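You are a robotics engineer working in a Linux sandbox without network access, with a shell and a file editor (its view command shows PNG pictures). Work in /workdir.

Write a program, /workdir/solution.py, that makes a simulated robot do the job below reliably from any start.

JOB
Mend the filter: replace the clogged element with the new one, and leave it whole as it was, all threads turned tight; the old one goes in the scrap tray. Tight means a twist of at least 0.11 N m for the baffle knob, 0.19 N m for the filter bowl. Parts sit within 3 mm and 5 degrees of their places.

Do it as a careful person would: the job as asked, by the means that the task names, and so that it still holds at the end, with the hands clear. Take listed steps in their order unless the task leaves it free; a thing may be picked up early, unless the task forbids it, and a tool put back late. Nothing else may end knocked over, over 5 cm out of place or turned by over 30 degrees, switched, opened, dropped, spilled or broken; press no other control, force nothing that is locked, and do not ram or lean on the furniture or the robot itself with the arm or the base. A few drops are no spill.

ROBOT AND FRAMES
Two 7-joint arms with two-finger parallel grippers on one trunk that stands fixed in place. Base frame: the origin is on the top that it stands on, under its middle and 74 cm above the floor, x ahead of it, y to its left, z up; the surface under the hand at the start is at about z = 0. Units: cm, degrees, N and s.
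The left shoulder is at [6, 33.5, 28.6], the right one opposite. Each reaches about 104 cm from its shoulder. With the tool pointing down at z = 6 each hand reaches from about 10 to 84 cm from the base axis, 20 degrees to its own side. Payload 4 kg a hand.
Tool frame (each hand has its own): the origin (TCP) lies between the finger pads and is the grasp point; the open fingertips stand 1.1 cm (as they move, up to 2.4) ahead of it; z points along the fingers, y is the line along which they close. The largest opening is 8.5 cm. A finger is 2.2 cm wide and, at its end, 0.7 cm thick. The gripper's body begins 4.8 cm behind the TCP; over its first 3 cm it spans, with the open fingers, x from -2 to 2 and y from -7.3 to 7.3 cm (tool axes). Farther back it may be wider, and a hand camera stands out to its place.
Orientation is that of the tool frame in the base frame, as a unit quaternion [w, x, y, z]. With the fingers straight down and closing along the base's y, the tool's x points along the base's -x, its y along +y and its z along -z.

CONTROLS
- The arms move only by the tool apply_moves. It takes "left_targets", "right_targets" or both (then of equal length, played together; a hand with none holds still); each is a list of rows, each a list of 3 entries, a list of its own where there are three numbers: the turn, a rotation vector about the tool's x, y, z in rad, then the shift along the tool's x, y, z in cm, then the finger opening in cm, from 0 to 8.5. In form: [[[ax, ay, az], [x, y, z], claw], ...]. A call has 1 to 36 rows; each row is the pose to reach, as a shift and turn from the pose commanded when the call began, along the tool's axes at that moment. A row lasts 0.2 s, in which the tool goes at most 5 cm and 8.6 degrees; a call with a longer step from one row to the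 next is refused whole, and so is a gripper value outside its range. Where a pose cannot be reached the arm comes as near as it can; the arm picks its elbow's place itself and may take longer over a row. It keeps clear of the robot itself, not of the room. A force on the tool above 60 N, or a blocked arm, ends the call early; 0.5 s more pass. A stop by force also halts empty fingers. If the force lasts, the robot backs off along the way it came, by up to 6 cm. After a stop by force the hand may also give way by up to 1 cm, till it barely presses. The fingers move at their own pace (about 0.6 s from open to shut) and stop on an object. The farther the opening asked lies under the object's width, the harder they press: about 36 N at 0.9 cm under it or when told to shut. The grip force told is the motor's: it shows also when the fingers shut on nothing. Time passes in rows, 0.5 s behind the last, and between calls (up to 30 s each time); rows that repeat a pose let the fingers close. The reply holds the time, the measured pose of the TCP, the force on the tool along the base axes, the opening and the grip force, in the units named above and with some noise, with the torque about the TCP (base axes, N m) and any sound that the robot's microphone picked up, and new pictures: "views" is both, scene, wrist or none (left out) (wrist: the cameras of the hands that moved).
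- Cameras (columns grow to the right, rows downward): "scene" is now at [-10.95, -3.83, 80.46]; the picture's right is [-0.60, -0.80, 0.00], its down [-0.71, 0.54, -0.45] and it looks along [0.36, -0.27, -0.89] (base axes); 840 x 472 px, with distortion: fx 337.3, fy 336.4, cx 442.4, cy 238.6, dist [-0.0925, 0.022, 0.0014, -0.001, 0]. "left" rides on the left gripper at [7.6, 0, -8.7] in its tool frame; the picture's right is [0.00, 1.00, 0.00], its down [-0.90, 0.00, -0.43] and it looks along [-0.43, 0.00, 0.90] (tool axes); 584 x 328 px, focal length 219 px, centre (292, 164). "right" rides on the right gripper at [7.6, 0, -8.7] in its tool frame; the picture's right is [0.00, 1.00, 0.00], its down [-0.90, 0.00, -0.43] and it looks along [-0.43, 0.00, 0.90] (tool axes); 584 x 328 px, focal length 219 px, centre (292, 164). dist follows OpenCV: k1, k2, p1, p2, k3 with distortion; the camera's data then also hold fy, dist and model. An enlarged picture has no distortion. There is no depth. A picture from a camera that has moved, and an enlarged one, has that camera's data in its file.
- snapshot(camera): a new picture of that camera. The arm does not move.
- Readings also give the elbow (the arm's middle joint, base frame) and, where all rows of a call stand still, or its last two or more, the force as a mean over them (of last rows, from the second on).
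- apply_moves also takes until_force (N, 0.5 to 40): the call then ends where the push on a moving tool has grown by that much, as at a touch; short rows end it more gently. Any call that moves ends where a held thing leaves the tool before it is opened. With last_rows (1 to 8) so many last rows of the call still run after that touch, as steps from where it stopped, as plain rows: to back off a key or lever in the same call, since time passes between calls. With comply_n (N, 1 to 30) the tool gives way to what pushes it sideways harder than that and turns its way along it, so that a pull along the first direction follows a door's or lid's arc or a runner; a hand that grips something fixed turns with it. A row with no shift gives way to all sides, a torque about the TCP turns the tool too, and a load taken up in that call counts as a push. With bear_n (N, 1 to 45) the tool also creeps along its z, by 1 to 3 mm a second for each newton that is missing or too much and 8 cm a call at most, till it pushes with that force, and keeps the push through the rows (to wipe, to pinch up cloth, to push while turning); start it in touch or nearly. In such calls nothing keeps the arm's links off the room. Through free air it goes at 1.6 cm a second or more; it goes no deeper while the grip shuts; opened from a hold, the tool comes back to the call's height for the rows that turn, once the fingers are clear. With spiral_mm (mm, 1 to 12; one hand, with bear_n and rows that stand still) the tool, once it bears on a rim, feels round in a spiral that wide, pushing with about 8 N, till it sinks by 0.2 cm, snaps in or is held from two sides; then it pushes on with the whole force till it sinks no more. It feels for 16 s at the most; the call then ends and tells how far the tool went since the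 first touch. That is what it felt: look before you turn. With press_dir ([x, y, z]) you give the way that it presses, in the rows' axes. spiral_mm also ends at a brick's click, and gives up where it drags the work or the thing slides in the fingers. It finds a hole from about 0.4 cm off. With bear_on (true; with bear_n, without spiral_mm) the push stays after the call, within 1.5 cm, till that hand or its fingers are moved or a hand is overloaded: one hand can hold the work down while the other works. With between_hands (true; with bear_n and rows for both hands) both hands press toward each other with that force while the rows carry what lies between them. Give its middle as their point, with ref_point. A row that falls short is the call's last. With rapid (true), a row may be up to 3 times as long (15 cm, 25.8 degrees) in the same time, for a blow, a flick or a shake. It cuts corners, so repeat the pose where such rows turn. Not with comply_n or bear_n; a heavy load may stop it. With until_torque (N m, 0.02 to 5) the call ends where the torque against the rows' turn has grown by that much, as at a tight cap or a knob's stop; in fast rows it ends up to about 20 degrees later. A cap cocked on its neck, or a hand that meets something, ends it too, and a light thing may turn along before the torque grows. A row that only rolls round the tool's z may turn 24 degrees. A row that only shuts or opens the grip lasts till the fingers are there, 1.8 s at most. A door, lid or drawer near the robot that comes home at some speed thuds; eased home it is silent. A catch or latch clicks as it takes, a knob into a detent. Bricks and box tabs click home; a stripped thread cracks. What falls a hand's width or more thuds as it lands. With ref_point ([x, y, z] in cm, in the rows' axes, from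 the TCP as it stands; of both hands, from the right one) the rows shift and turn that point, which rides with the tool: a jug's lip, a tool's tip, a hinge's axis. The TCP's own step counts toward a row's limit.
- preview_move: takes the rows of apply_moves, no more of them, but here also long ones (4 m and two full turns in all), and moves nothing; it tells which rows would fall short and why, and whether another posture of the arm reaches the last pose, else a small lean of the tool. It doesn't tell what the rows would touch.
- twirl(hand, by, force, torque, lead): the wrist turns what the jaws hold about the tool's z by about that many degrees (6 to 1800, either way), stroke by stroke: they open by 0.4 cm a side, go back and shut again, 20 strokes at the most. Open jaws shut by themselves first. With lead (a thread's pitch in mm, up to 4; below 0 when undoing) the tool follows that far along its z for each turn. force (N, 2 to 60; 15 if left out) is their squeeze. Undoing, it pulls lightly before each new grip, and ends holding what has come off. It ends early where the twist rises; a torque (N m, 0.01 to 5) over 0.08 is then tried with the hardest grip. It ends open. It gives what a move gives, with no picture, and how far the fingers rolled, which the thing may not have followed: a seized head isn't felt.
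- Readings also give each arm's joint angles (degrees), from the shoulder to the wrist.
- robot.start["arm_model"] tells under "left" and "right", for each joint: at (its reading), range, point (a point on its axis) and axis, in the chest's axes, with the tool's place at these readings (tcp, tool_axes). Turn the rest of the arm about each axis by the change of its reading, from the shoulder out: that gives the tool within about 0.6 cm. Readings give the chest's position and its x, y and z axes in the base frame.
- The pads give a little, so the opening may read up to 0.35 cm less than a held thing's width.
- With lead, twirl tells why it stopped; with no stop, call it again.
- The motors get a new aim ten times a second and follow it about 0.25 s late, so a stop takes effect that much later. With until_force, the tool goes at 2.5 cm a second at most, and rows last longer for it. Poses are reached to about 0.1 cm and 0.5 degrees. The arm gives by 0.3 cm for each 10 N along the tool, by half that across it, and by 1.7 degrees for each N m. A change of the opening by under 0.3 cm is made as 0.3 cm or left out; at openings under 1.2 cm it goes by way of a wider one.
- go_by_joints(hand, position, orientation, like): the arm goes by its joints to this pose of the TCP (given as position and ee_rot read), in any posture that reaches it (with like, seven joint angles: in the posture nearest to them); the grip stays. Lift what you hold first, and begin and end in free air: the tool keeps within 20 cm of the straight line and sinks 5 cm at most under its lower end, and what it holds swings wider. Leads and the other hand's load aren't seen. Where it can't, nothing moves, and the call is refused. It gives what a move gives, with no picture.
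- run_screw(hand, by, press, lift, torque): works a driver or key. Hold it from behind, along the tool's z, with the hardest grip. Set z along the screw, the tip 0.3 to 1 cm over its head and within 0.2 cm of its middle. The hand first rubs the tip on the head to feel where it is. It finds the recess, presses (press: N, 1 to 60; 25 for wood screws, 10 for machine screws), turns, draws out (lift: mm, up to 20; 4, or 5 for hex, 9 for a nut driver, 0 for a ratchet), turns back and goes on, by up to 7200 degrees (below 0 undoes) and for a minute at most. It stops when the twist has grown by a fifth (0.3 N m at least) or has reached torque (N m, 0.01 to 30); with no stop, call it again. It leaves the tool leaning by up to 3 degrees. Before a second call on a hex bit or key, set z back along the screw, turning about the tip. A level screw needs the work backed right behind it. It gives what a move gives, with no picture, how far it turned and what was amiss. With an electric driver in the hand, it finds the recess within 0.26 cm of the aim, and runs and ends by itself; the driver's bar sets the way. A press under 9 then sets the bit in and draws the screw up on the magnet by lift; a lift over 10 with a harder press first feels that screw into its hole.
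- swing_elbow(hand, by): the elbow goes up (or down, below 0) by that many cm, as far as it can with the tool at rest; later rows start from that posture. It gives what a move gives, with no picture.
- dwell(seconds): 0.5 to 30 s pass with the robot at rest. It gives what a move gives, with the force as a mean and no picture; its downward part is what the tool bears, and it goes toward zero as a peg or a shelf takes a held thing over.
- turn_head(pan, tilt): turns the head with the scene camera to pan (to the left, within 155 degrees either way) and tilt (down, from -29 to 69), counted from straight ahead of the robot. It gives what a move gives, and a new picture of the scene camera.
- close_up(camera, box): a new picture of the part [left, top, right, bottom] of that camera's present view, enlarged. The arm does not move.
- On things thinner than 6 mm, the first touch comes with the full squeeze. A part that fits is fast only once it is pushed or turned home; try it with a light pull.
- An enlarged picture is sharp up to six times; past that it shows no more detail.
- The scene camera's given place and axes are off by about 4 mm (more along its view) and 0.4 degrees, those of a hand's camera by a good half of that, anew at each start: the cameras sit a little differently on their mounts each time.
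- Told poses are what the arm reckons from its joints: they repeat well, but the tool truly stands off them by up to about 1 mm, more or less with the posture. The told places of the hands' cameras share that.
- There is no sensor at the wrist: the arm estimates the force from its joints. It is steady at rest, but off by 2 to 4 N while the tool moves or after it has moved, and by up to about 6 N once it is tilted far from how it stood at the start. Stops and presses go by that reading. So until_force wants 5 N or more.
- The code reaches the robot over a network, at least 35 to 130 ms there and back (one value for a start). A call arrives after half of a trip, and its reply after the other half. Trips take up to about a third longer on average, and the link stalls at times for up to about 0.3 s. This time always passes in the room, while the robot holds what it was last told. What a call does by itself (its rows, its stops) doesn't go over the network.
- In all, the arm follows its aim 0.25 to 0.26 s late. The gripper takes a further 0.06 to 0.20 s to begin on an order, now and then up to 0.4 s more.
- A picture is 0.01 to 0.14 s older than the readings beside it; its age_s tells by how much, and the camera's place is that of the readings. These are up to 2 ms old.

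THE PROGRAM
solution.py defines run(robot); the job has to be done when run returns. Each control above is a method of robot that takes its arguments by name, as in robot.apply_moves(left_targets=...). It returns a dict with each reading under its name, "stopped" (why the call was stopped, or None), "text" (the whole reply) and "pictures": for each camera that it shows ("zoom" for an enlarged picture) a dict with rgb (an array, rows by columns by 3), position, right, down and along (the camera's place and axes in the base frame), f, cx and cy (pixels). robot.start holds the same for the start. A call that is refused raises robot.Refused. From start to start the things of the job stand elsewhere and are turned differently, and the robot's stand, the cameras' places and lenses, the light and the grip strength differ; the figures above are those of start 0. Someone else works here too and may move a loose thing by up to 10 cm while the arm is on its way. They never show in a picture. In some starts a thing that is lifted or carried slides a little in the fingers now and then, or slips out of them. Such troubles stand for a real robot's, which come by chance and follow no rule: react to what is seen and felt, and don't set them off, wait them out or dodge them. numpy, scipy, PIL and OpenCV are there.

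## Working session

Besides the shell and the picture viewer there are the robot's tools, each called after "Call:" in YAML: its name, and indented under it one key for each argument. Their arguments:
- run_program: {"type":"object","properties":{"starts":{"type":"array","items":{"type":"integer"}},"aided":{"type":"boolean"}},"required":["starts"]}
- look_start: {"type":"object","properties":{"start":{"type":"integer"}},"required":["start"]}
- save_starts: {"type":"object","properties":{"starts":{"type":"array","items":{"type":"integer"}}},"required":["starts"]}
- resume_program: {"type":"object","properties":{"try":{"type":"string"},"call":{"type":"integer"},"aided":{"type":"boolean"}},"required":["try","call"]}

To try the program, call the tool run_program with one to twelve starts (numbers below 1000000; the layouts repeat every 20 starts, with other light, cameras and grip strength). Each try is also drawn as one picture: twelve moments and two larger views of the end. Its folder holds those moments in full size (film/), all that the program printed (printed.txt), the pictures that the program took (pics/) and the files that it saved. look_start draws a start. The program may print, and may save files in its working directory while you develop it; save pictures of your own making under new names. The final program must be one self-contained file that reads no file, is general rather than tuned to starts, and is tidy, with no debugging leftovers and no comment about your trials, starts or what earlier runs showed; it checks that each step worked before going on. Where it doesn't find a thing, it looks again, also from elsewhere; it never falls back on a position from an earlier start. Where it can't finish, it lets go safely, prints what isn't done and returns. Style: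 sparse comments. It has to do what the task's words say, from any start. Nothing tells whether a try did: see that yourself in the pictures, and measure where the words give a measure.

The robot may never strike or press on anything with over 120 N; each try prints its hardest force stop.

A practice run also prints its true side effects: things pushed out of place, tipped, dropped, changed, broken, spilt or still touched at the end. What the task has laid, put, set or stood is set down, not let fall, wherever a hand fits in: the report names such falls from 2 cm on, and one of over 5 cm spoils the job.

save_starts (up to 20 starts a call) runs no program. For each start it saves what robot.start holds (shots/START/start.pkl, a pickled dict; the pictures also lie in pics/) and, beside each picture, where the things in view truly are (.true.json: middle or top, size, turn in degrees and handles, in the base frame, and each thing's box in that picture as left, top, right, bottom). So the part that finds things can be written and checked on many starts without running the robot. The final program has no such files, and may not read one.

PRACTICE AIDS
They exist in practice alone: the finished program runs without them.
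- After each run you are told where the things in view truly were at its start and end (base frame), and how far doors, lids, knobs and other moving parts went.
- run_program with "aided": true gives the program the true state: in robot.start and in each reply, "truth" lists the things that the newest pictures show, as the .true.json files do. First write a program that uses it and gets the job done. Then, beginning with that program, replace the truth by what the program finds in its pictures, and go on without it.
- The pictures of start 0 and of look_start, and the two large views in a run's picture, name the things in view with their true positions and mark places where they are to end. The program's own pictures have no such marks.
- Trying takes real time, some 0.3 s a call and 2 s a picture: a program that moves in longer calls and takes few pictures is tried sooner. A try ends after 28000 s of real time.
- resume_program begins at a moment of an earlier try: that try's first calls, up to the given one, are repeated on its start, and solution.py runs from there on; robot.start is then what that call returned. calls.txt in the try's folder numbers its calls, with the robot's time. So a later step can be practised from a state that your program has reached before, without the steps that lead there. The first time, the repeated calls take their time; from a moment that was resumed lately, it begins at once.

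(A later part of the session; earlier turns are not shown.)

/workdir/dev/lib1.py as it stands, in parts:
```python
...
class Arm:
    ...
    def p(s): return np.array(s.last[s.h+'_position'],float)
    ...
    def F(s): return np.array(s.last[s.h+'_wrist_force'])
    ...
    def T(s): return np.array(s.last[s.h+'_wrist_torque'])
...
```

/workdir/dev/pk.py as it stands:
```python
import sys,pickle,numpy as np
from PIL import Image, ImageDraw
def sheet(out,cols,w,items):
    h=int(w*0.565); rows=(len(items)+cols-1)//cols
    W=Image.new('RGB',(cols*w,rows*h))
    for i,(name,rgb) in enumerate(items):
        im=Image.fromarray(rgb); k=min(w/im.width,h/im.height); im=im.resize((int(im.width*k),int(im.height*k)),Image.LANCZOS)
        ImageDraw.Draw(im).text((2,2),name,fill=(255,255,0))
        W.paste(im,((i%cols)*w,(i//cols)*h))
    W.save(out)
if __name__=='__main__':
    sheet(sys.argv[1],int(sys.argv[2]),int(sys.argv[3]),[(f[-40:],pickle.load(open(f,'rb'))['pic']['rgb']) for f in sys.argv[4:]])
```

Call:
run_program:
  starts: [100,101,102,105,106,107,108,109,111,112,115,117]
  aided: true

```text
start 100: the program ran to its end; ended at 24 s after 17 calls; force stops 0; side effects: none; picture: runs/011_start100/film.png
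truly, at the start (base frame, cm): new element middle [40.1, 0.9, 1.8], turned -91.0 degrees; filter bowl middle [26.0, -2.0, 9.2], turned -90.0 degrees; bowl guard middle [26.0, -2.0, 8.8], turned -90.0 degrees; scrap tray top [12.7, -3.9, 0.4], turned -112.0 degrees; leaflet middle [57.7, -5.3, 13.3], turned -86.0 degrees; push-in bulb middle [45.5, 33.1, 3.2], turned -90.0 degrees; socket sleeve middle [39.4, 32.8, 1.3], turned -90.0 degrees; push-in bulb middle [45.5, 38.9, 3.2], turned -90.0 degrees; socket sleeve middle [39.1, 38.6, 1.3], turned -90.0 degrees; spacer ring middle [33.2, 39.1, 0.5], turned -90.0 degrees; push-in bulb middle [45.5, 44.7, 3.2], turned -90.0 degrees; socket sleeve middle [38.8, 44.4, 1.3], turned -90.0 degrees
truly, at the end (base frame, cm): swirl ring middle [26.0, -2.0, 5.3], turned -90.0 degrees; new element middle [40.1, 0.9, 1.8], turned -91.0 degrees; baffle knob middle [26.0, -2.0, 10.4], turned -90.0 degrees; filter bowl middle [26.0, -2.0, 9.2], turned -90.0 degrees; bowl guard middle [26.0, -2.0, 8.8], turned -90.0 degrees; clogged element middle [26.0, -2.0, 7.8], turned -90.0 degrees; scrap tray top [12.7, -3.9, 0.4], turned -112.0 degrees; scrap tray middle [12.7, -3.9, 1.4], turned -112.0 degrees; leaflet middle [57.7, -5.3, 13.3], turned -86.0 degrees; push-in bulb middle [45.5, 44.7, 3.2], turned -90.0 degrees; push-in bulb middle [45.5, 38.9, 3.2], turned -90.0 degrees; push-in bulb middle [45.5, 50.5, 3.2], turned -90.0 degrees; push-in bulb middle [45.5, 33.1, 3.2], turned -90.0 degrees; socket sleeve middle [38.8, 44.4, 1.3], turned -90.0 degrees; socket sleeve middle [39.1, 38.6, 1.3], turned -90.0 degrees; socket sleeve middle [38.5, 50.2, 1.3], turned -90.0 degrees
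11.9 [-2.7, 8.5, -40.7, 86.0, 5.3, 87.6, -7.6]

start 101: the program ran to its end; ended at 25 s after 17 calls; force stops 0; side effects: none; picture: runs/011_start101/film.png
truly, at the start (base frame, cm): new element middle [28.8, 5.7, 1.8], turned 101.0 degrees; baffle knob middle [21.0, 3.0, 10.4], turned -90.0 degrees; filter bowl middle [21.0, 3.0, 9.2], turned -90.0 degrees; bowl guard middle [21.0, 3.0, 8.8], turned -90.0 degrees; scrap tray top [22.3, -15.2, 0.4], turned -105.0 degrees; leaflet middle [52.0, -2.7, 13.3], turned -74.0 degrees; push-in bulb middle [40.5, 38.1, 3.2], turned -90.0 degrees; socket sleeve middle [34.4, 37.8, 1.3], turned -90.0 degrees; scrap tray middle [22.3, -15.2, 1.4], turned -105.0 degrees; push-in bulb middle [40.5, 43.9, 3.2], turned -90.0 degrees; socket sleeve middle [34.1, 43.6, 1.3], turned -90.0 degrees; push-in bulb middle [40.5, 49.7, 3.2], turned -90.0 degrees
truly, at the end (base frame, cm): swirl ring middle [21.0, 3.0, 5.3], turned -90.0 degrees; new element middle [28.8, 5.7, 1.8], turned 101.0 degrees; baffle knob middle [21.0, 3.0, 10.4], turned -90.0 degrees; filter bowl middle [21.0, 3.0, 9.2], turned -90.0 degrees; bowl guard middle [21.0, 3.0, 8.8], turned -90.0 degrees; clogged element middle [21.0, 3.0, 7.8], turned -90.0 degrees; scrap tray top [22.3, -15.2, 0.4], turned -105.0 degrees; scrap tray middle [22.3, -15.2, 1.4], turned -105.0 degrees; leaflet middle [52.0, -2.7, 13.3], turned -74.0 degrees; push-in bulb middle [40.5, 43.9, 3.2], turned -90.0 degrees; push-in bulb middle [40.5, 38.1, 3.2], turned -90.0 degrees; push-in bulb middle [40.5, 49.7, 3.2], turned -90.0 degrees; socket sleeve middle [34.1, 43.6, 1.3], turned -90.0 degrees; socket sleeve middle [34.4, 37.8, 1.3], turned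 -90.0 degrees; push-in bulb middle [40.5, 55.5, 3.2], turned -90.0 degrees; socket sleeve middle [33.8, 49.4, 1.3], turned -90.0 degrees
12.2 [3.9, 7.5, -33.1, 86.2, 4.3, 87.5, -6.7]

start 102: the program ran to its end; ended at 24 s after 17 calls; force stops 0; side effects: none; picture: runs/011_start102/film.png
truly, at the start (base frame, cm): new element middle [12.1, 15.9, 1.8], turned -77.0 degrees; filter bowl middle [21.0, 3.0, 9.2], turned -90.0 degrees; bowl guard middle [21.0, 3.0, 8.8], turned -90.0 degrees; scrap tray top [17.6, -14.5, 0.4], turned -85.0 degrees; leaflet middle [51.4, 10.2, 13.3], turned -73.0 degrees; push-in bulb middle [40.5, 38.1, 3.2], turned -90.0 degrees; push-in bulb middle [40.5, 43.9, 3.2], turned -90.0 degrees; socket sleeve middle [34.4, 37.8, 1.3], turned -90.0 degrees; push-in bulb middle [40.5, 49.7, 3.2], turned -90.0 degrees; socket sleeve middle [34.1, 43.6, 1.3], turned -90.0 degrees; socket sleeve middle [33.8, 49.4, 1.3], turned -90.0 degrees; spacer ring middle [28.2, 44.1, 0.5], turned -90.0 degrees; scrap tray middle [17.6, -14.5, 1.4], turned -85.0 degrees; push-in bulb middle [40.5, 55.5, 3.2], turned -90.0 degrees; socket sleeve middle [33.5, 55.2, 1.3], turned -90.0 degrees; spacer ring middle [26.6, 49.8, 0.5], turned -90.0 degrees
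truly, at the end (base frame, cm): swirl ring middle [21.0, 3.0, 5.3], turned -90.0 degrees; new element middle [12.1, 15.9, 1.8], turned -77.0 degrees; baffle knob middle [21.0, 3.0, 10.4], turned -90.0 degrees; filter bowl middle [21.0, 3.0, 9.2], turned -90.0 degrees; bowl guard middle [21.0, 3.0, 8.8], turned -90.0 degrees; clogged element middle [21.0, 3.0, 7.8], turned -90.0 degrees; scrap tray top [17.6, -14.5, 0.4], turned -85.0 degrees; scrap tray middle [17.6, -14.5, 1.4], turned -85.0 degrees; leaflet middle [51.4, 10.2, 13.3], turned -73.0 degrees; push-in bulb middle [40.5, 43.9, 3.2], turned -90.0 degrees; push-in bulb middle [40.5, 38.1, 3.2], turned -90.0 degrees; push-in bulb middle [40.5, 49.7, 3.2], turned -90.0 degrees; socket sleeve middle [34.1, 43.6, 1.3], turned -90.0 degrees; socket sleeve middle [34.4, 37.8, 1.3], turned -90.0 degrees; push-in bulb middle [40.5, 55.5, 3.2], turned -90.0 degrees; socket sleeve middle [33.8, 49.4, 1.3], turned -90.0 degrees
11.5 [3.6, 7.7, -33.2, 86.1, 4.2, 87.6, -6.7]

start 105: the program ran to its end; ended at 25 s after 17 calls; force stops 0; side effects: none; picture: runs/011_start105/film.png
truly, at the start (base frame, cm): new element middle [36.7, 1.1, 1.8], turned 42.0 degrees; filter bowl middle [26.0, -7.0, 9.2], turned -90.0 degrees; bowl guard middle [26.0, -7.0, 8.8], turned -90.0 degrees; scrap tray top [29.2, -24.0, 0.4], turned -83.0 degrees; leaflet middle [55.4, -10.8, 13.3], turned -85.0 degrees; scrap tray middle [29.2, -24.0, 1.4], turned -83.0 degrees; push-in bulb middle [45.5, 28.1, 3.2], turned -90.0 degrees
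truly, at the end (base frame, cm): swirl ring middle [26.0, -7.0, 5.3], turned -90.0 degrees; new element middle [36.7, 1.1, 1.8], turned 42.0 degrees; baffle knob middle [26.0, -7.0, 10.4], turned -90.0 degrees; filter bowl middle [26.0, -7.0, 9.2], turned -90.0 degrees; bowl guard middle [26.0, -7.0, 8.8], turned -90.0 degrees; clogged element middle [26.0, -7.0, 7.8], turned -90.0 degrees; scrap tray top [29.2, -24.0, 0.4], turned -83.0 degrees; scrap tray middle [29.2, -24.0, 1.4], turned -83.0 degrees; leaflet middle [55.4, -10.8, 13.3], turned -85.0 degrees; push-in bulb middle [45.5, 39.7, 3.2], turned -90.0 degrees; push-in bulb middle [45.5, 45.5, 3.2], turned -90.0 degrees; push-in bulb middle [45.5, 33.9, 3.2], turned -90.0 degrees; socket sleeve middle [38.8, 39.4, 1.3], turned -90.0 degrees; socket sleeve middle [38.5, 45.2, 1.3], turned -90.0 degrees; socket sleeve middle [39.1, 33.6, 1.3], turned -90.0 degrees; spacer ring middle [31.6, 39.8, 0.5], turned -90.0 degrees
12.8 [2.9, 7.5, -33.9, 86.4, 4.2, 87.1, -6.8]

start 106: the program ran to its end; ended at 26 s after 17 calls; force stops 0; side effects: none; picture: runs/011_start106/film.png
truly, at the start (base frame, cm): new element middle [12.0, -1.5, 1.8], turned -111.0 degrees; filter bowl middle [26.0, -7.0, 9.2], turned -90.0 degrees; bowl guard middle [26.0, -7.0, 8.8], turned -90.0 degrees; scrap tray top [40.9, -12.4, 0.4], turned -64.0 degrees; leaflet middle [61.1, -6.7, 13.3], turned -94.0 degrees; scrap tray middle [40.9, -12.4, 1.4], turned -64.0 degrees; push-in bulb middle [45.5, 28.1, 3.2], turned -90.0 degrees; socket sleeve middle [39.4, 27.8, 1.3], turned -90.0 degrees
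truly, at the end (base frame, cm): swirl ring middle [26.0, -7.0, 5.3], turned -90.0 degrees; new element middle [12.0, -1.5, 1.8], turned -111.0 degrees; baffle knob middle [26.0, -7.0, 10.4], turned -90.0 degrees; filter bowl middle [26.0, -7.0, 9.2], turned -90.0 degrees; bowl guard middle [26.0, -7.0, 8.8], turned -90.0 degrees; clogged element middle [26.0, -7.0, 7.8], turned -90.0 degrees; scrap tray top [40.9, -12.4, 0.4], turned -64.0 degrees; scrap tray middle [40.9, -12.4, 1.4], turned -64.0 degrees; push-in bulb middle [45.5, 39.7, 3.2], turned -90.0 degrees; push-in bulb middle [45.5, 45.5, 3.2], turned -90.0 degrees; push-in bulb middle [45.5, 33.9, 3.2], turned -90.0 degrees; socket sleeve middle [38.8, 39.4, 1.3], turned -90.0 degrees; socket sleeve middle [38.5, 45.2, 1.3], turned -90.0 degrees; leaflet middle [61.1, -6.7, 13.3], turned -94.0 degrees; socket sleeve middle [39.1, 33.6, 1.3], turned -90.0 degrees; spacer ring middle [31.6, 39.8, 0.5], turned -90.0 degrees
13.3 [2.0, 7.7, -35.2, 86.3, 4.6, 87.3, -7.0]

start 107: the program ran to its end; ended at 26 s after 17 calls; force stops 0; side effects: none; picture: runs/011_start107/film.png
truly, at the start (base frame, cm): new element middle [23.1, -14.9, 1.8], turned -114.0 degrees; filter bowl middle [26.0, -2.0, 9.2], turned -90.0 degrees; bowl guard middle [26.0, -2.0, 8.8], turned -90.0 degrees; clogged element middle [26.0, -2.0, 7.8], turned -90.0 degrees; scrap tray top [38.2, -16.7, 0.4], turned -79.0 degrees; leaflet middle [55.6, -9.3, 13.3], turned -91.0 degrees; scrap tray middle [38.2, -16.7, 1.4], turned -79.0 degrees; push-in bulb middle [45.5, 33.1, 3.2], turned -90.0 degrees
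truly, at the end (base frame, cm): swirl ring middle [26.0, -2.0, 5.3], turned -90.0 degrees; new element middle [23.1, -14.9, 1.8], turned -114.0 degrees; baffle knob middle [26.0, -2.0, 10.4], turned -90.0 degrees; filter bowl middle [26.0, -2.0, 9.2], turned -90.0 degrees; bowl guard middle [26.0, -2.0, 8.8], turned -90.0 degrees; clogged element middle [26.0, -2.0, 7.8], turned -90.0 degrees; scrap tray top [38.2, -16.7, 0.4], turned -79.0 degrees; scrap tray middle [38.2, -16.7, 1.4], turned -79.0 degrees; leaflet middle [55.6, -9.3, 13.3], turned -91.0 degrees; push-in bulb middle [45.5, 44.7, 3.2], turned -90.0 degrees; push-in bulb middle [45.5, 38.9, 3.2], turned -90.0 degrees; push-in bulb middle [45.5, 50.5, 3.2], turned -90.0 degrees; push-in bulb middle [45.5, 33.1, 3.2], turned -90.0 degrees; socket sleeve middle [38.8, 44.4, 1.3], turned -90.0 degrees; socket sleeve middle [39.1, 38.6, 1.3], turned -90.0 degrees; socket sleeve middle [38.5, 50.2, 1.3], turned -90.0 degrees
12.4 [4.8, 7.4, -31.7, 86.4, 4.0, 87.3, -6.5]

start 108: the program ran to its end; ended at 24 s after 17 calls; force stops 0; side effects: none; picture: runs/011_start108/film.png
truly, at the start (base frame, cm): new element middle [29.1, 10.8, 1.8], turned 111.0 degrees; baffle knob middle [26.0, -2.0, 10.4], turned -90.0 degrees; filter bowl middle [26.0, -2.0, 9.2], turned -90.0 degrees; bowl guard middle [26.0, -2.0, 8.8], turned -90.0 degrees; clogged element middle [26.0, -2.0, 7.8], turned -90.0 degrees; scrap tray top [33.4, -25.3, 0.4], turned -123.0 degrees; leaflet middle [55.8, 2.0, 13.3], turned -101.0 degrees; scrap tray middle [33.4, -25.3, 1.4], turned -123.0 degrees; push-in bulb middle [45.5, 33.1, 3.2], turned -90.0 degrees; socket sleeve middle [39.4, 32.8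, 1.3], turned -90.0 degrees
truly, at the end (base frame, cm): swirl ring middle [26.0, -2.0, 5.3], turned -90.0 degrees; new element middle [29.1, 10.8, 1.8], turned 111.0 degrees; baffle knob middle [26.0, -2.0, 10.4], turned -90.0 degrees; filter bowl middle [26.0, -2.0, 9.2], turned -90.0 degrees; bowl guard middle [26.0, -2.0, 8.8], turned -90.0 degrees; clogged element middle [26.0, -2.0, 7.8], turned -90.0 degrees; scrap tray top [33.4, -25.3, 0.4], turned -123.0 degrees; leaflet middle [55.8, 2.0, 13.3], turned -101.0 degrees; scrap tray middle [33.4, -25.3, 1.4], turned -123.0 degrees; push-in bulb middle [45.5, 44.7, 3.2], turned -90.0 degrees; push-in bulb middle [45.5, 38.9, 3.2], turned -90.0 degrees; push-in bulb middle [45.5, 50.5, 3.2], turned -90.0 degrees; push-in bulb middle [45.5, 33.1, 3.2], turned -90.0 degrees; socket sleeve middle [38.8, 44.4, 1.3], turned -90.0 degrees; socket sleeve middle [39.1, 38.6, 1.3], turned -90.0 degrees; socket sleeve middle [38.5, 50.2, 1.3], turned -90.0 degrees
12.2 [0.9, 7.9, -36.8, 86.2, 5.0, 87.5, -7.5]

start 109: the program ran to its end; ended at 23 s after 17 calls; force stops 0; side effects: none; picture: runs/011_start109/film.png
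truly, at the start (base frame, cm): new element middle [29.0, 9.7, 1.8], turned -157.0 degrees; filter bowl middle [21.0, -2.0, 9.2], turned -90.0 degrees; bowl guard middle [21.0, -2.0, 8.8], turned -90.0 degrees; scrap tray top [19.9, -22.6, 0.4], turned -62.0 degrees; leaflet middle [53.0, 8.4, 13.3], turned -92.0 degrees; push-in bulb middle [40.5, 33.1, 3.2], turned -90.0 degrees; socket sleeve middle [34.4, 32.8, 1.3], turned -90.0 degrees; push-in bulb middle [40.5, 38.9, 3.2], turned -90.0 degrees; socket sleeve middle [34.1, 38.6, 1.3], turned -90.0 degrees; scrap tray middle [19.9, -22.6, 1.4], turned -62.0 degrees; push-in bulb middle [40.5, 44.7, 3.2], turned -90.0 degrees; spacer ring middle [28.2, 39.1, 0.5], turned -90.0 degrees; socket sleeve middle [33.8, 44.4, 1.3], turned -90.0 degrees
truly, at the end (base frame, cm): swirl ring middle [21.0, -2.0, 5.3], turned -90.0 degrees; new element middle [29.0, 9.7, 1.8], turned -157.0 degrees; baffle knob middle [21.0, -2.0, 10.4], turned -90.0 degrees; filter bowl middle [21.0, -2.0, 9.2], turned -90.0 degrees; bowl guard middle [21.0, -2.0, 8.8], turned -90.0 degrees; clogged element middle [21.0, -2.0, 7.8], turned -90.0 degrees; scrap tray top [19.9, -22.6, 0.4], turned -62.0 degrees; scrap tray middle [19.9, -22.6, 1.4], turned -62.0 degrees; push-in bulb middle [40.5, 44.7, 3.2], turned -90.0 degrees; push-in bulb middle [40.5, 38.9, 3.2], turned -90.0 degrees; push-in bulb middle [40.5, 50.5, 3.2], turned -90.0 degrees; push-in bulb middle [40.5, 33.1, 3.2], turned -90.0 degrees; leaflet middle [53.0, 8.4, 13.3], turned -92.0 degrees; socket sleeve middle [33.8, 44.4, 1.3], turned -90.0 degrees; socket sleeve middle [34.1, 38.6, 1.3], turned -90.0 degrees; socket sleeve middle [33.5, 50.2, 1.3], turned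 -90.0 degrees
11.6 [4.3, 7.5, -32.5, 86.2, 4.2, 87.4, -6.6]

start 111: the program ran to its end; ended at 24 s after 17 calls; force stops 0; side effects: none; picture: runs/011_start111/film.png
truly, at the start (base frame, cm): new element middle [17.7, 10.1, 1.8], turned -106.0 degrees; baffle knob middle [26.0, -2.0, 10.4], turned -90.0 degrees; filter bowl middle [26.0, -2.0, 9.2], turned -90.0 degrees; bowl guard middle [26.0, -2.0, 8.8], turned -90.0 degrees; clogged element middle [26.0, -2.0, 7.8], turned -90.0 degrees; scrap tray top [25.9, -19.8, 0.4], turned -94.0 degrees; leaflet middle [54.6, 1.4, 13.3], turned -85.0 degrees; scrap tray middle [25.9, -19.8, 1.4], turned -94.0 degrees; push-in bulb middle [45.5, 33.1, 3.2], turned -90.0 degrees; socket sleeve middle [39.4, 32.8, 1.3], turned -90.0 degrees
truly, at the end (base frame, cm): swirl ring middle [26.0, -2.0, 5.3], turned -90.0 degrees; new element middle [17.7, 10.1, 1.8], turned -106.0 degrees; baffle knob middle [26.0, -2.0, 10.4], turned -90.0 degrees; filter bowl middle [26.0, -2.0, 9.2], turned -90.0 degrees; bowl guard middle [26.0, -2.0, 8.8], turned -90.0 degrees; clogged element middle [26.0, -2.0, 7.8], turned -90.0 degrees; scrap tray top [25.9, -19.8, 0.4], turned -94.0 degrees; scrap tray middle [25.9, -19.8, 1.4], turned -94.0 degrees; leaflet middle [54.6, 1.4, 13.3], turned -85.0 degrees; push-in bulb middle [45.5, 44.7, 3.2], turned -90.0 degrees; push-in bulb middle [45.5, 38.9, 3.2], turned -90.0 degrees; push-in bulb middle [45.5, 50.5, 3.2], turned -90.0 degrees; push-in bulb middle [45.5, 33.1, 3.2], turned -90.0 degrees; socket sleeve middle [38.8, 44.4, 1.3], turned -90.0 degrees; socket sleeve middle [39.1, 38.6, 1.3], turned -90.0 degrees; socket sleeve middle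 [38.5, 50.2, 1.3], turned -90.0 degrees
12.3 [0.7, 8.0, -36.9, 86.1, 4.8, 87.5, -7.3]

start 112: the program ran to its end; ended at 24 s after 17 calls; force stops 0; side effects: none; picture: runs/011_start112/film.png
truly, at the start (base frame, cm): new element middle [8.4, 6.9, 1.8], turned -177.0 degrees; baffle knob middle [26.0, -2.0, 10.4], turned -90.0 degrees; filter bowl middle [26.0, -2.0, 9.2], turned -90.0 degrees; bowl guard middle [26.0, -2.0, 8.8], turned -90.0 degrees; scrap tray top [37.3, 6.1, 0.4], turned 108.0 degrees; leaflet middle [58.3, -9.3, 13.3], turned -81.0 degrees; scrap tray middle [37.3, 6.1, 1.4], turned 108.0 degrees; push-in bulb middle [45.5, 33.1, 3.2], turned -90.0 degrees; socket sleeve middle [39.4, 32.8, 1.3], turned -90.0 degrees; push-in bulb middle [45.5, 38.9, 3.2], turned -90.0 degrees; socket sleeve middle [39.1, 38.6, 1.3], turned -90.0 degrees
truly, at the end (base frame, cm): swirl ring middle [26.0, -2.0, 5.3], turned -90.0 degrees; new element middle [8.4, 6.9, 1.8], turned -177.0 degrees; baffle knob middle [26.0, -2.0, 10.4], turned -90.0 degrees; filter bowl middle [26.0, -2.0, 9.2], turned -90.0 degrees; bowl guard middle [26.0, -2.0, 8.8], turned -90.0 degrees; clogged element middle [26.0, -2.0, 7.8], turned -90.0 degrees; scrap tray top [37.3, 6.1, 0.4], turned 108.0 degrees; scrap tray middle [37.3, 6.1, 1.4], turned 108.0 degrees; leaflet middle [58.3, -9.3, 13.3], turned -81.0 degrees; push-in bulb middle [45.5, 44.7, 3.2], turned -90.0 degrees; push-in bulb middle [45.5, 38.9, 3.2], turned -90.0 degrees; push-in bulb middle [45.5, 50.5, 3.2], turned -90.0 degrees; push-in bulb middle [45.5, 33.1, 3.2], turned -90.0 degrees; socket sleeve middle [38.8, 44.4, 1.3], turned -90.0 degrees; socket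 sleeve middle [39.1, 38.6, 1.3], turned -90.0 degrees; socket sleeve middle [38.5, 50.2, 1.3], turned -90.0 degrees
11.6 [3.2, 7.8, -33.8, 86.1, 4.3, 87.6, -6.8]

start 115: the program ran to its end; ended at 24 s after 17 calls; force stops 0; side effects: none; picture: runs/011_start115/film.png
truly, at the start (base frame, cm): new element middle [29.7, -1.6, 1.8], turned -130.0 degrees; baffle knob middle [21.0, 3.0, 10.4], turned -90.0 degrees; filter bowl middle [21.0, 3.0, 9.2], turned -90.0 degrees; bowl guard middle [21.0, 3.0, 8.8], turned -90.0 degrees; scrap tray top [19.5, -13.1, 0.4], turned -108.0 degrees; leaflet middle [48.2, 4.8, 13.3], turned -94.0 degrees; push-in bulb middle [40.5, 38.1, 3.2], turned -90.0 degrees; socket sleeve middle [34.4, 37.8, 1.3], turned -90.0 degrees
truly, at the end (base frame, cm): swirl ring middle [21.0, 3.0, 5.3], turned -90.0 degrees; new element middle [29.7, -1.6, 1.8], turned -130.0 degrees; baffle knob middle [21.0, 3.0, 10.4], turned -90.0 degrees; filter bowl middle [21.0, 3.0, 9.2], turned -90.0 degrees; bowl guard middle [21.0, 3.0, 8.8], turned -90.0 degrees; clogged element middle [21.0, 3.0, 7.8], turned -90.0 degrees; scrap tray top [19.5, -13.1, 0.4], turned -108.0 degrees; scrap tray middle [19.5, -13.1, 1.4], turned -108.0 degrees; leaflet middle [48.2, 4.8, 13.3], turned -94.0 degrees; push-in bulb middle [40.5, 43.9, 3.2], turned -90.0 degrees; push-in bulb middle [40.5, 38.1, 3.2], turned -90.0 degrees; push-in bulb middle [40.5, 49.7, 3.2], turned -90.0 degrees; socket sleeve middle [34.1, 43.6, 1.3], turned -90.0 degrees; socket sleeve middle [34.4, 37.8, 1.3], turned -90.0 degrees; push-in bulb middle [40.5, 55.5, 3.2], turned -90.0 degrees; socket sleeve middle [33.8, 49.4, 1.3], turned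 -90.0 degrees
11.7 [0.7, 8.0, -37.0, 86.2, 5.0, 87.5, -7.5]

start 117: the program ran to its end; ended at 23 s after 17 calls; force stops 0; side effects: none; picture: runs/011_start117/film.png
truly, at the start (base frame, cm): new element middle [26.2, 10.1, 1.8], turned -75.0 degrees; filter bowl middle [26.0, -2.0, 9.2], turned -90.0 degrees; bowl guard middle [26.0, -2.0, 8.8], turned -90.0 degrees; scrap tray top [15.7, -7.5, 0.4], turned -90.0 degrees; leaflet middle [54.8, 2.6, 13.3], turned -75.0 degrees; push-in bulb middle [45.5, 33.1, 3.2], turned -90.0 degrees; socket sleeve middle [39.4, 32.8, 1.3], turned -90.0 degrees; push-in bulb middle [45.5, 38.9, 3.2], turned -90.0 degrees; socket sleeve middle [39.1, 38.6, 1.3], turned -90.0 degrees; push-in bulb middle [45.5, 44.7, 3.2], turned -90.0 degrees; spacer ring middle [33.2, 39.1, 0.5], turned -90.0 degrees; scrap tray middle [15.7, -7.5, 1.4], turned -90.0 degrees; socket sleeve middle [38.8, 44.4, 1.3], turned -90.0 degrees
truly, at the end (base frame, cm): swirl ring middle [26.0, -2.0, 5.3], turned -90.0 degrees; new element middle [26.2, 10.1, 1.8], turned -75.0 degrees; baffle knob middle [26.0, -2.0, 10.4], turned -90.0 degrees; filter bowl middle [26.0, -2.0, 9.2], turned -90.0 degrees; bowl guard middle [26.0, -2.0, 8.8], turned -90.0 degrees; clogged element middle [26.0, -2.0, 7.8], turned -90.0 degrees; scrap tray top [15.7, -7.5, 0.4], turned -90.0 degrees; scrap tray middle [15.7, -7.5, 1.4], turned -90.0 degrees; leaflet middle [54.8, 2.6, 13.3], turned -75.0 degrees; push-in bulb middle [45.5, 44.7, 3.2], turned -90.0 degrees; push-in bulb middle [45.5, 38.9, 3.2], turned -90.0 degrees; push-in bulb middle [45.5, 50.5, 3.2], turned -90.0 degrees; push-in bulb middle [45.5, 33.1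, 3.2], turned -90.0 degrees; socket sleeve middle [38.8, 44.4, 1.3], turned -90.0 degrees; socket sleeve middle [39.1, 38.6, 1.3], turned -90.0 degrees; socket sleeve middle [38.5, 50.2, 1.3], turned -90.0 degrees
11.4 [-2.1, 8.4, -40.1, 86.1, 5.4, 87.5, -7.7]
```

```bash
cd /workdir && python3 dev/pk.py /tmp/a.png 3 640 runs/011_start*/d002_survey.pkl && python3 dev/pk.py /tmp/b.png 6 320 runs/011_start1{00,01,06,09,12,17}/d00[3-8]_*.pkl
```

```text
(no output)
```

View /tmp/a.png

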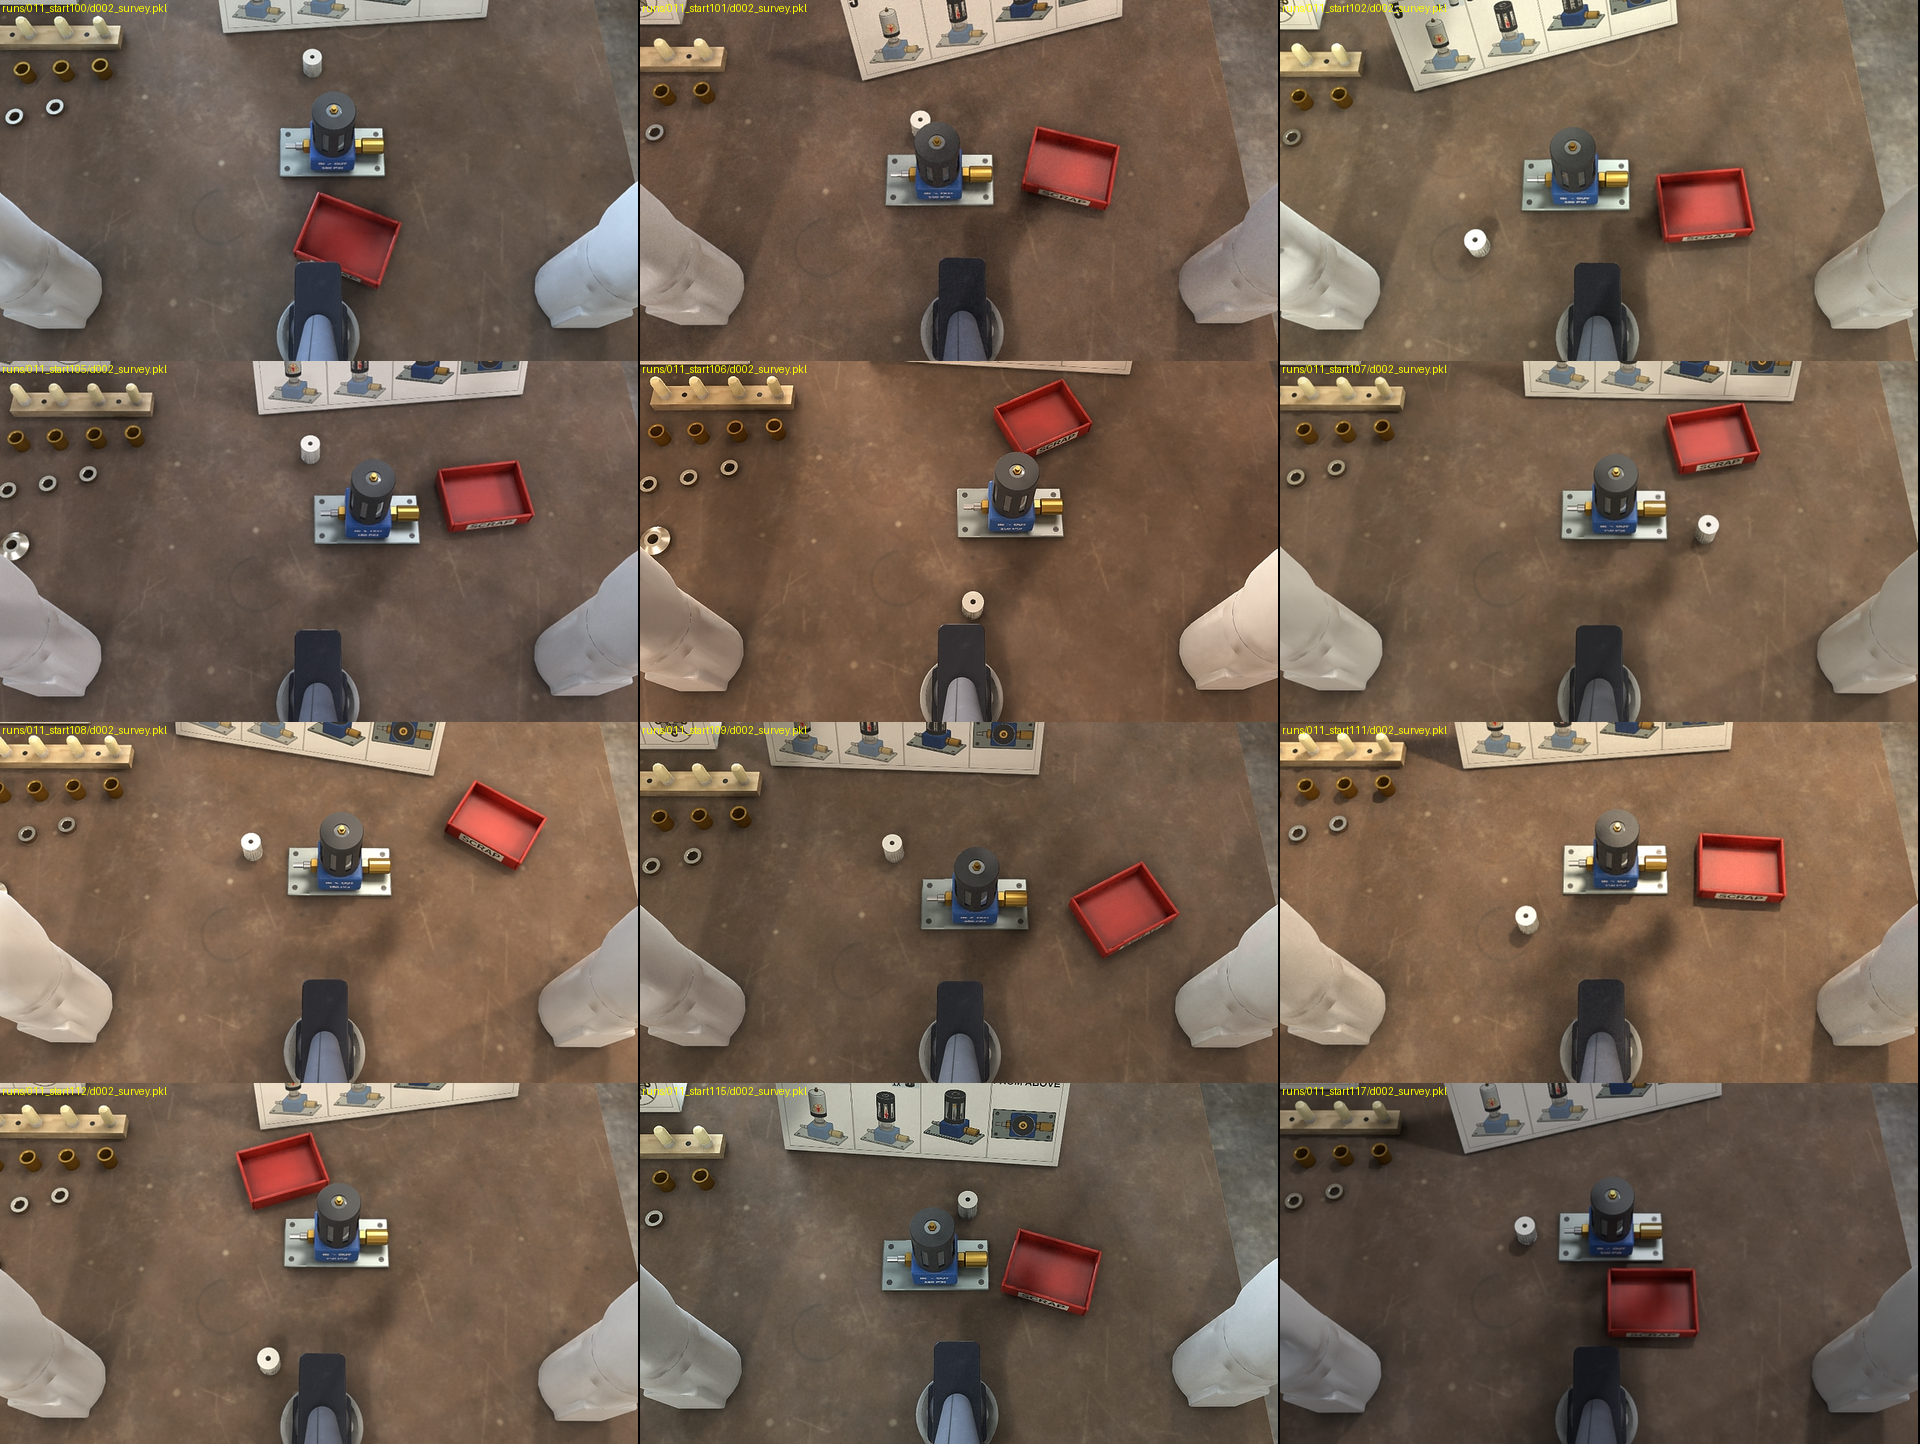

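View /tmp/b.png

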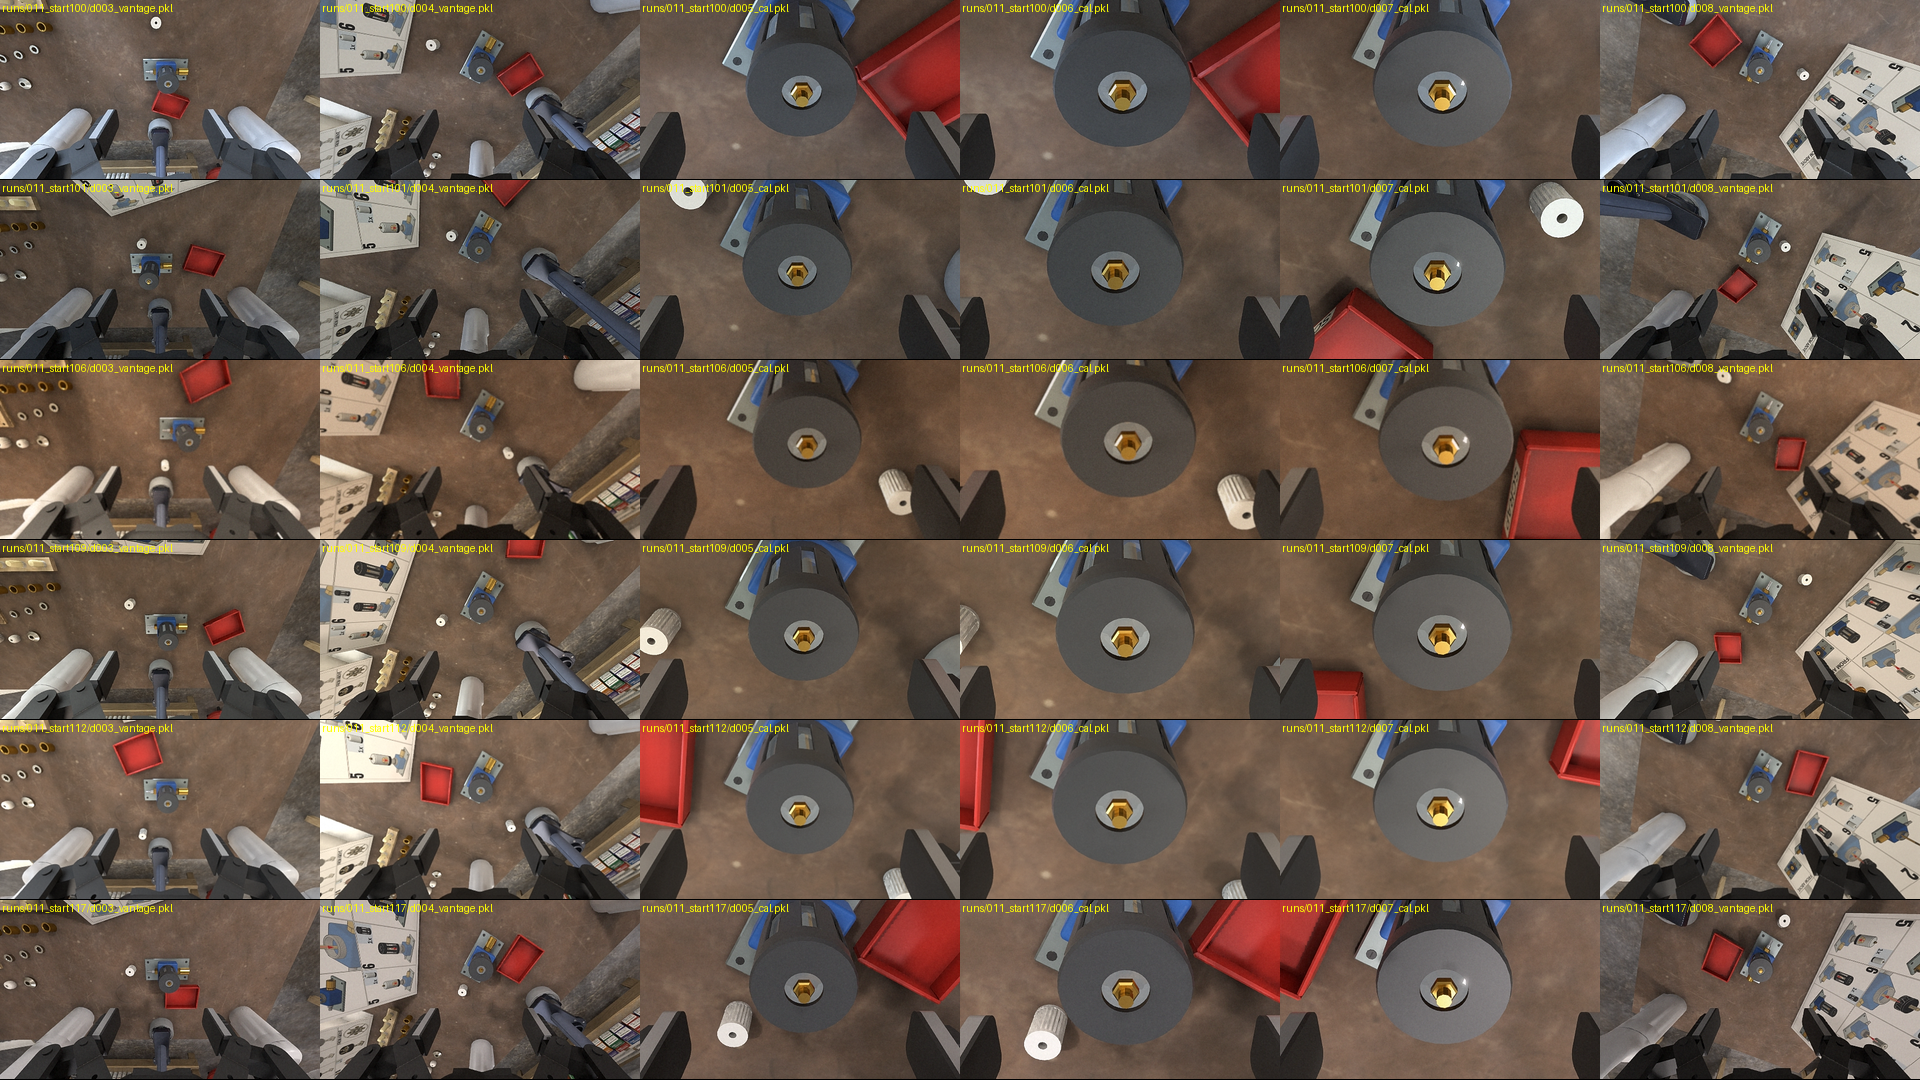

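```bash
cd /workdir && cat > /tmp/col.py <<'E'
import pickle,glob,numpy as np,cv2
np.set_printoptions(precision=2,suppress=True,linewidth=200)
def proj(p,P):
    d=np.asarray(P,float)-p['position']; z=d@p['along']
    return np.stack([p['cx']+p['f']*(d@p['right'])/z,p['cy']+p['f']*(d@p['down'])/z],-1)
def feat(rgb):
    L=np.log(cv2.GaussianBlur(rgb,(0,0),1).astype(np.float32)+6)
    return np.dstack([L[...,0]-L[...,1],L[...,1]-L[...,2],L.mean(2)])
def samp(F,uv):
    uv=np.round(uv).astype(int); ok=(uv[:,0]>=0)&(uv[:,0]<F.shape[1])&(uv[:,1]>=0)&(uv[:,1]<F.shape[0])
    return F[uv[ok,1],uv[ok,0]]
th=np.linspace(0,6.28,24)
ring=lambda c,r,z:np.c_[c[0]+r*np.cos(th),c[1]+r*np.sin(th),z+0*th]
G=np.array([[x,y,0] for x in range(10,36) for y in range(-22,23)])
for f in sorted(glob.glob('runs/011*/d002*')+glob.glob('runs/011*/d003*'),key=lambda s:s[-11:]):
    d=pickle.load(open(f,'rb')); p=d['pic']; F=feat(p['rgb']); T={t['name']:t for t in d['truth']}
    s=samp(F,proj(p,G)); ref=np.median(s,0); F=F-ref
    m=lambda P:np.median(samp(F,proj(p,P)),0)
    c=T['bowl guard']['centre']; e=T.get('new element',{}).get('centre'); t=T['scrap tray'].get('centre') or T['scrap tray']['top']
    print(f[9:17],ref,'guard',m(ring(c,1.9,13)),'el',e and m(ring(e,0.8,3.6)),'tray',m(ring(t,2,0.4)),'mad',np.percentile(np.abs(s-ref),70,axis=0))
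E
python3 /tmp/col.py
```

```text
start111 [0.25 0.27 4.68] guard [-0.17 -0.15  0.13] el [-0.24 -0.22  0.8 ] tray [ 0.38 -0.1   0.38] mad [0.03 0.03 0.22]
start112 [0.2  0.2  4.61] guard [-0.14 -0.14 -0.07] el [-0.06 -0.04  0.  ] tray [ 0.77 -0.09 -0.01] mad [0.02 0.02 0.12]
start115 [0.14 0.16 4.39] guard [-0.2  -0.18 -0.09] el [-0.15 -0.1   0.85] tray [ 0.65 -0.09  0.09] mad [0.03 0.04 0.23]
start107 [0.21 0.23 4.59] guard [-0.19 -0.17  0.05] el [-0.18 -0.19  0.9 ] tray [ 0.54 -0.13  0.27] mad [0.02 0.02 0.12]
start109 [0.21 0.23 4.41] guard [-0.18 -0.18 -0.22] el [-0.17 -0.13  0.98] tray [ 0.64 -0.11  0.19] mad [0.02 0.03 0.14]
start102 [0.18 0.23 4.63] guard [-0.19 -0.16 -0.21] el [-0.18 -0.22  0.93] tray [ 0.6  -0.11  0.2 ] mad [0.03 0.03 0.18]
start105 [0.17 0.12 4.52] guard [-0.17 -0.15  0.04] el [-0.06 -0.05  0.14] tray [ 0.63 -0.1   0.18] mad [0.02 0.02 0.13]
start106 [0.28 0.27 4.56] guard [-0.17 -0.17  0.01] el [-0.18 -0.13  0.8 ] tray [ 0.66 -0.11 -0.03] mad [0.02 0.02 0.16]
start100 [0.12 0.09 4.52] guard [-0.17 -0.14  0.08] el [-0.13 -0.07  0.94] tray [ 0.86 -0.07 -0.26] mad [0.04 0.05 0.21]
start108 [0.24 0.24 4.7 ] guard [-0.18 -0.16  0.01] el [-0.21 -0.19  0.57] tray [ 0.52 -0.09  0.25] mad [0.02 0.03 0.12]
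start117 [0.17 0.13 4.3 ] guard [-0.18 -0.16  0.13] el [-0.17 -0.12  0.95] tray [ 0.76 -0.08 -0.3 ] mad [0.03 0.02 0.16]
start101 [0.23 0.19 4.5 ] guard [-0.19 -0.17 -0.21] el [-0.17 -0.11  0.68] tray [ 0.48 -0.1   0.22] mad [0.03 0.04 0.19]
start111 [0.24 0.27 4.64] guard [-0.18 -0.17 -0.14] el [-0.23 -0.21  0.87] tray [ 0.88 -0.03 -0.05] mad [0.03 0.03 0.12]
start112 [0.2  0.18 4.64] guard [-0.19 -0.16 -0.11] el [-0.19 -0.12  0.87] tray [ 0.87 -0.06 -0.03] mad [0.02 0.02 0.1 ]
start115 [0.14 0.15 4.3 ] guard [-0.18 -0.14  0.09] el [-0.15 -0.1   0.85] tray [ 0.96 -0.04 -0.23] mad [0.04 0.03 0.23]
start107 [0.24 0.23 4.66] guard [-0.18 -0.17 -0.14] el [-0.22 -0.17  0.87] tray [ 0.71 -0.1   0.12] mad [0.02 0.02 0.1 ]
start109 [0.21 0.21 4.43] guard [-0.18 -0.17 -0.05] el [-0.16 -0.12  0.9 ] tray [ 0.92 -0.04 -0.06] mad [0.02 0.02 0.13]
start102 [0.22 0.24 4.45] guard [-0.17 -0.16  0.03] el [-0.16 -0.12  0.82] tray [ 0.97 -0.02 -0.14] mad [0.08 0.02 0.15]
start105 [0.15 0.1  4.55] guard [-0.18 -0.16 -0.18] el [-0.15 -0.1   0.98] tray [ 0.8  -0.06  0.03] mad [0.02 0.02 0.12]
start106 [0.27 0.26 4.55] guard [-0.17 -0.17 -0.19] el [-0.19 -0.14  0.81] tray [ 0.76 -0.1  -0.09] mad [0.02 0.02 0.15]
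start100 [0.15 0.11 4.53] guard [-0.19 -0.15 -0.11] el [-0.13 -0.08  0.94] tray [ 1.03 -0.02 -0.26] mad [0.04 0.05 0.18]
start108 [0.23 0.24 4.66] guard [-0.19 -0.17 -0.15] el [-0.23 -0.21  0.88] tray [ 0.79 -0.05  0.02] mad [0.02 0.03 0.1 ]
start117 [0.2  0.15 4.5 ] guard [-0.19 -0.17 -0.16] el [-0.17 -0.12  0.96] tray [ 1.02 -0.02 -0.23] mad [0.03 0.02 0.14]
start101 [0.16 0.15 4.31] guard [-0.19 -0.15  0.03] el [-0.16 -0.11  0.97] tray [ 0.96 -0.03 -0.14] mad [0.04 0.03 0.15]
```

```bash
cd /workdir && python3 dev/pk.py /tmp/a.png 3 640 runs/008_start14/d0{36,31,26,22,17,21}_*.pkl runs/008_start3/d0{36,31,26,12,09,20}_*.pkl
```

```text
(no output)
```

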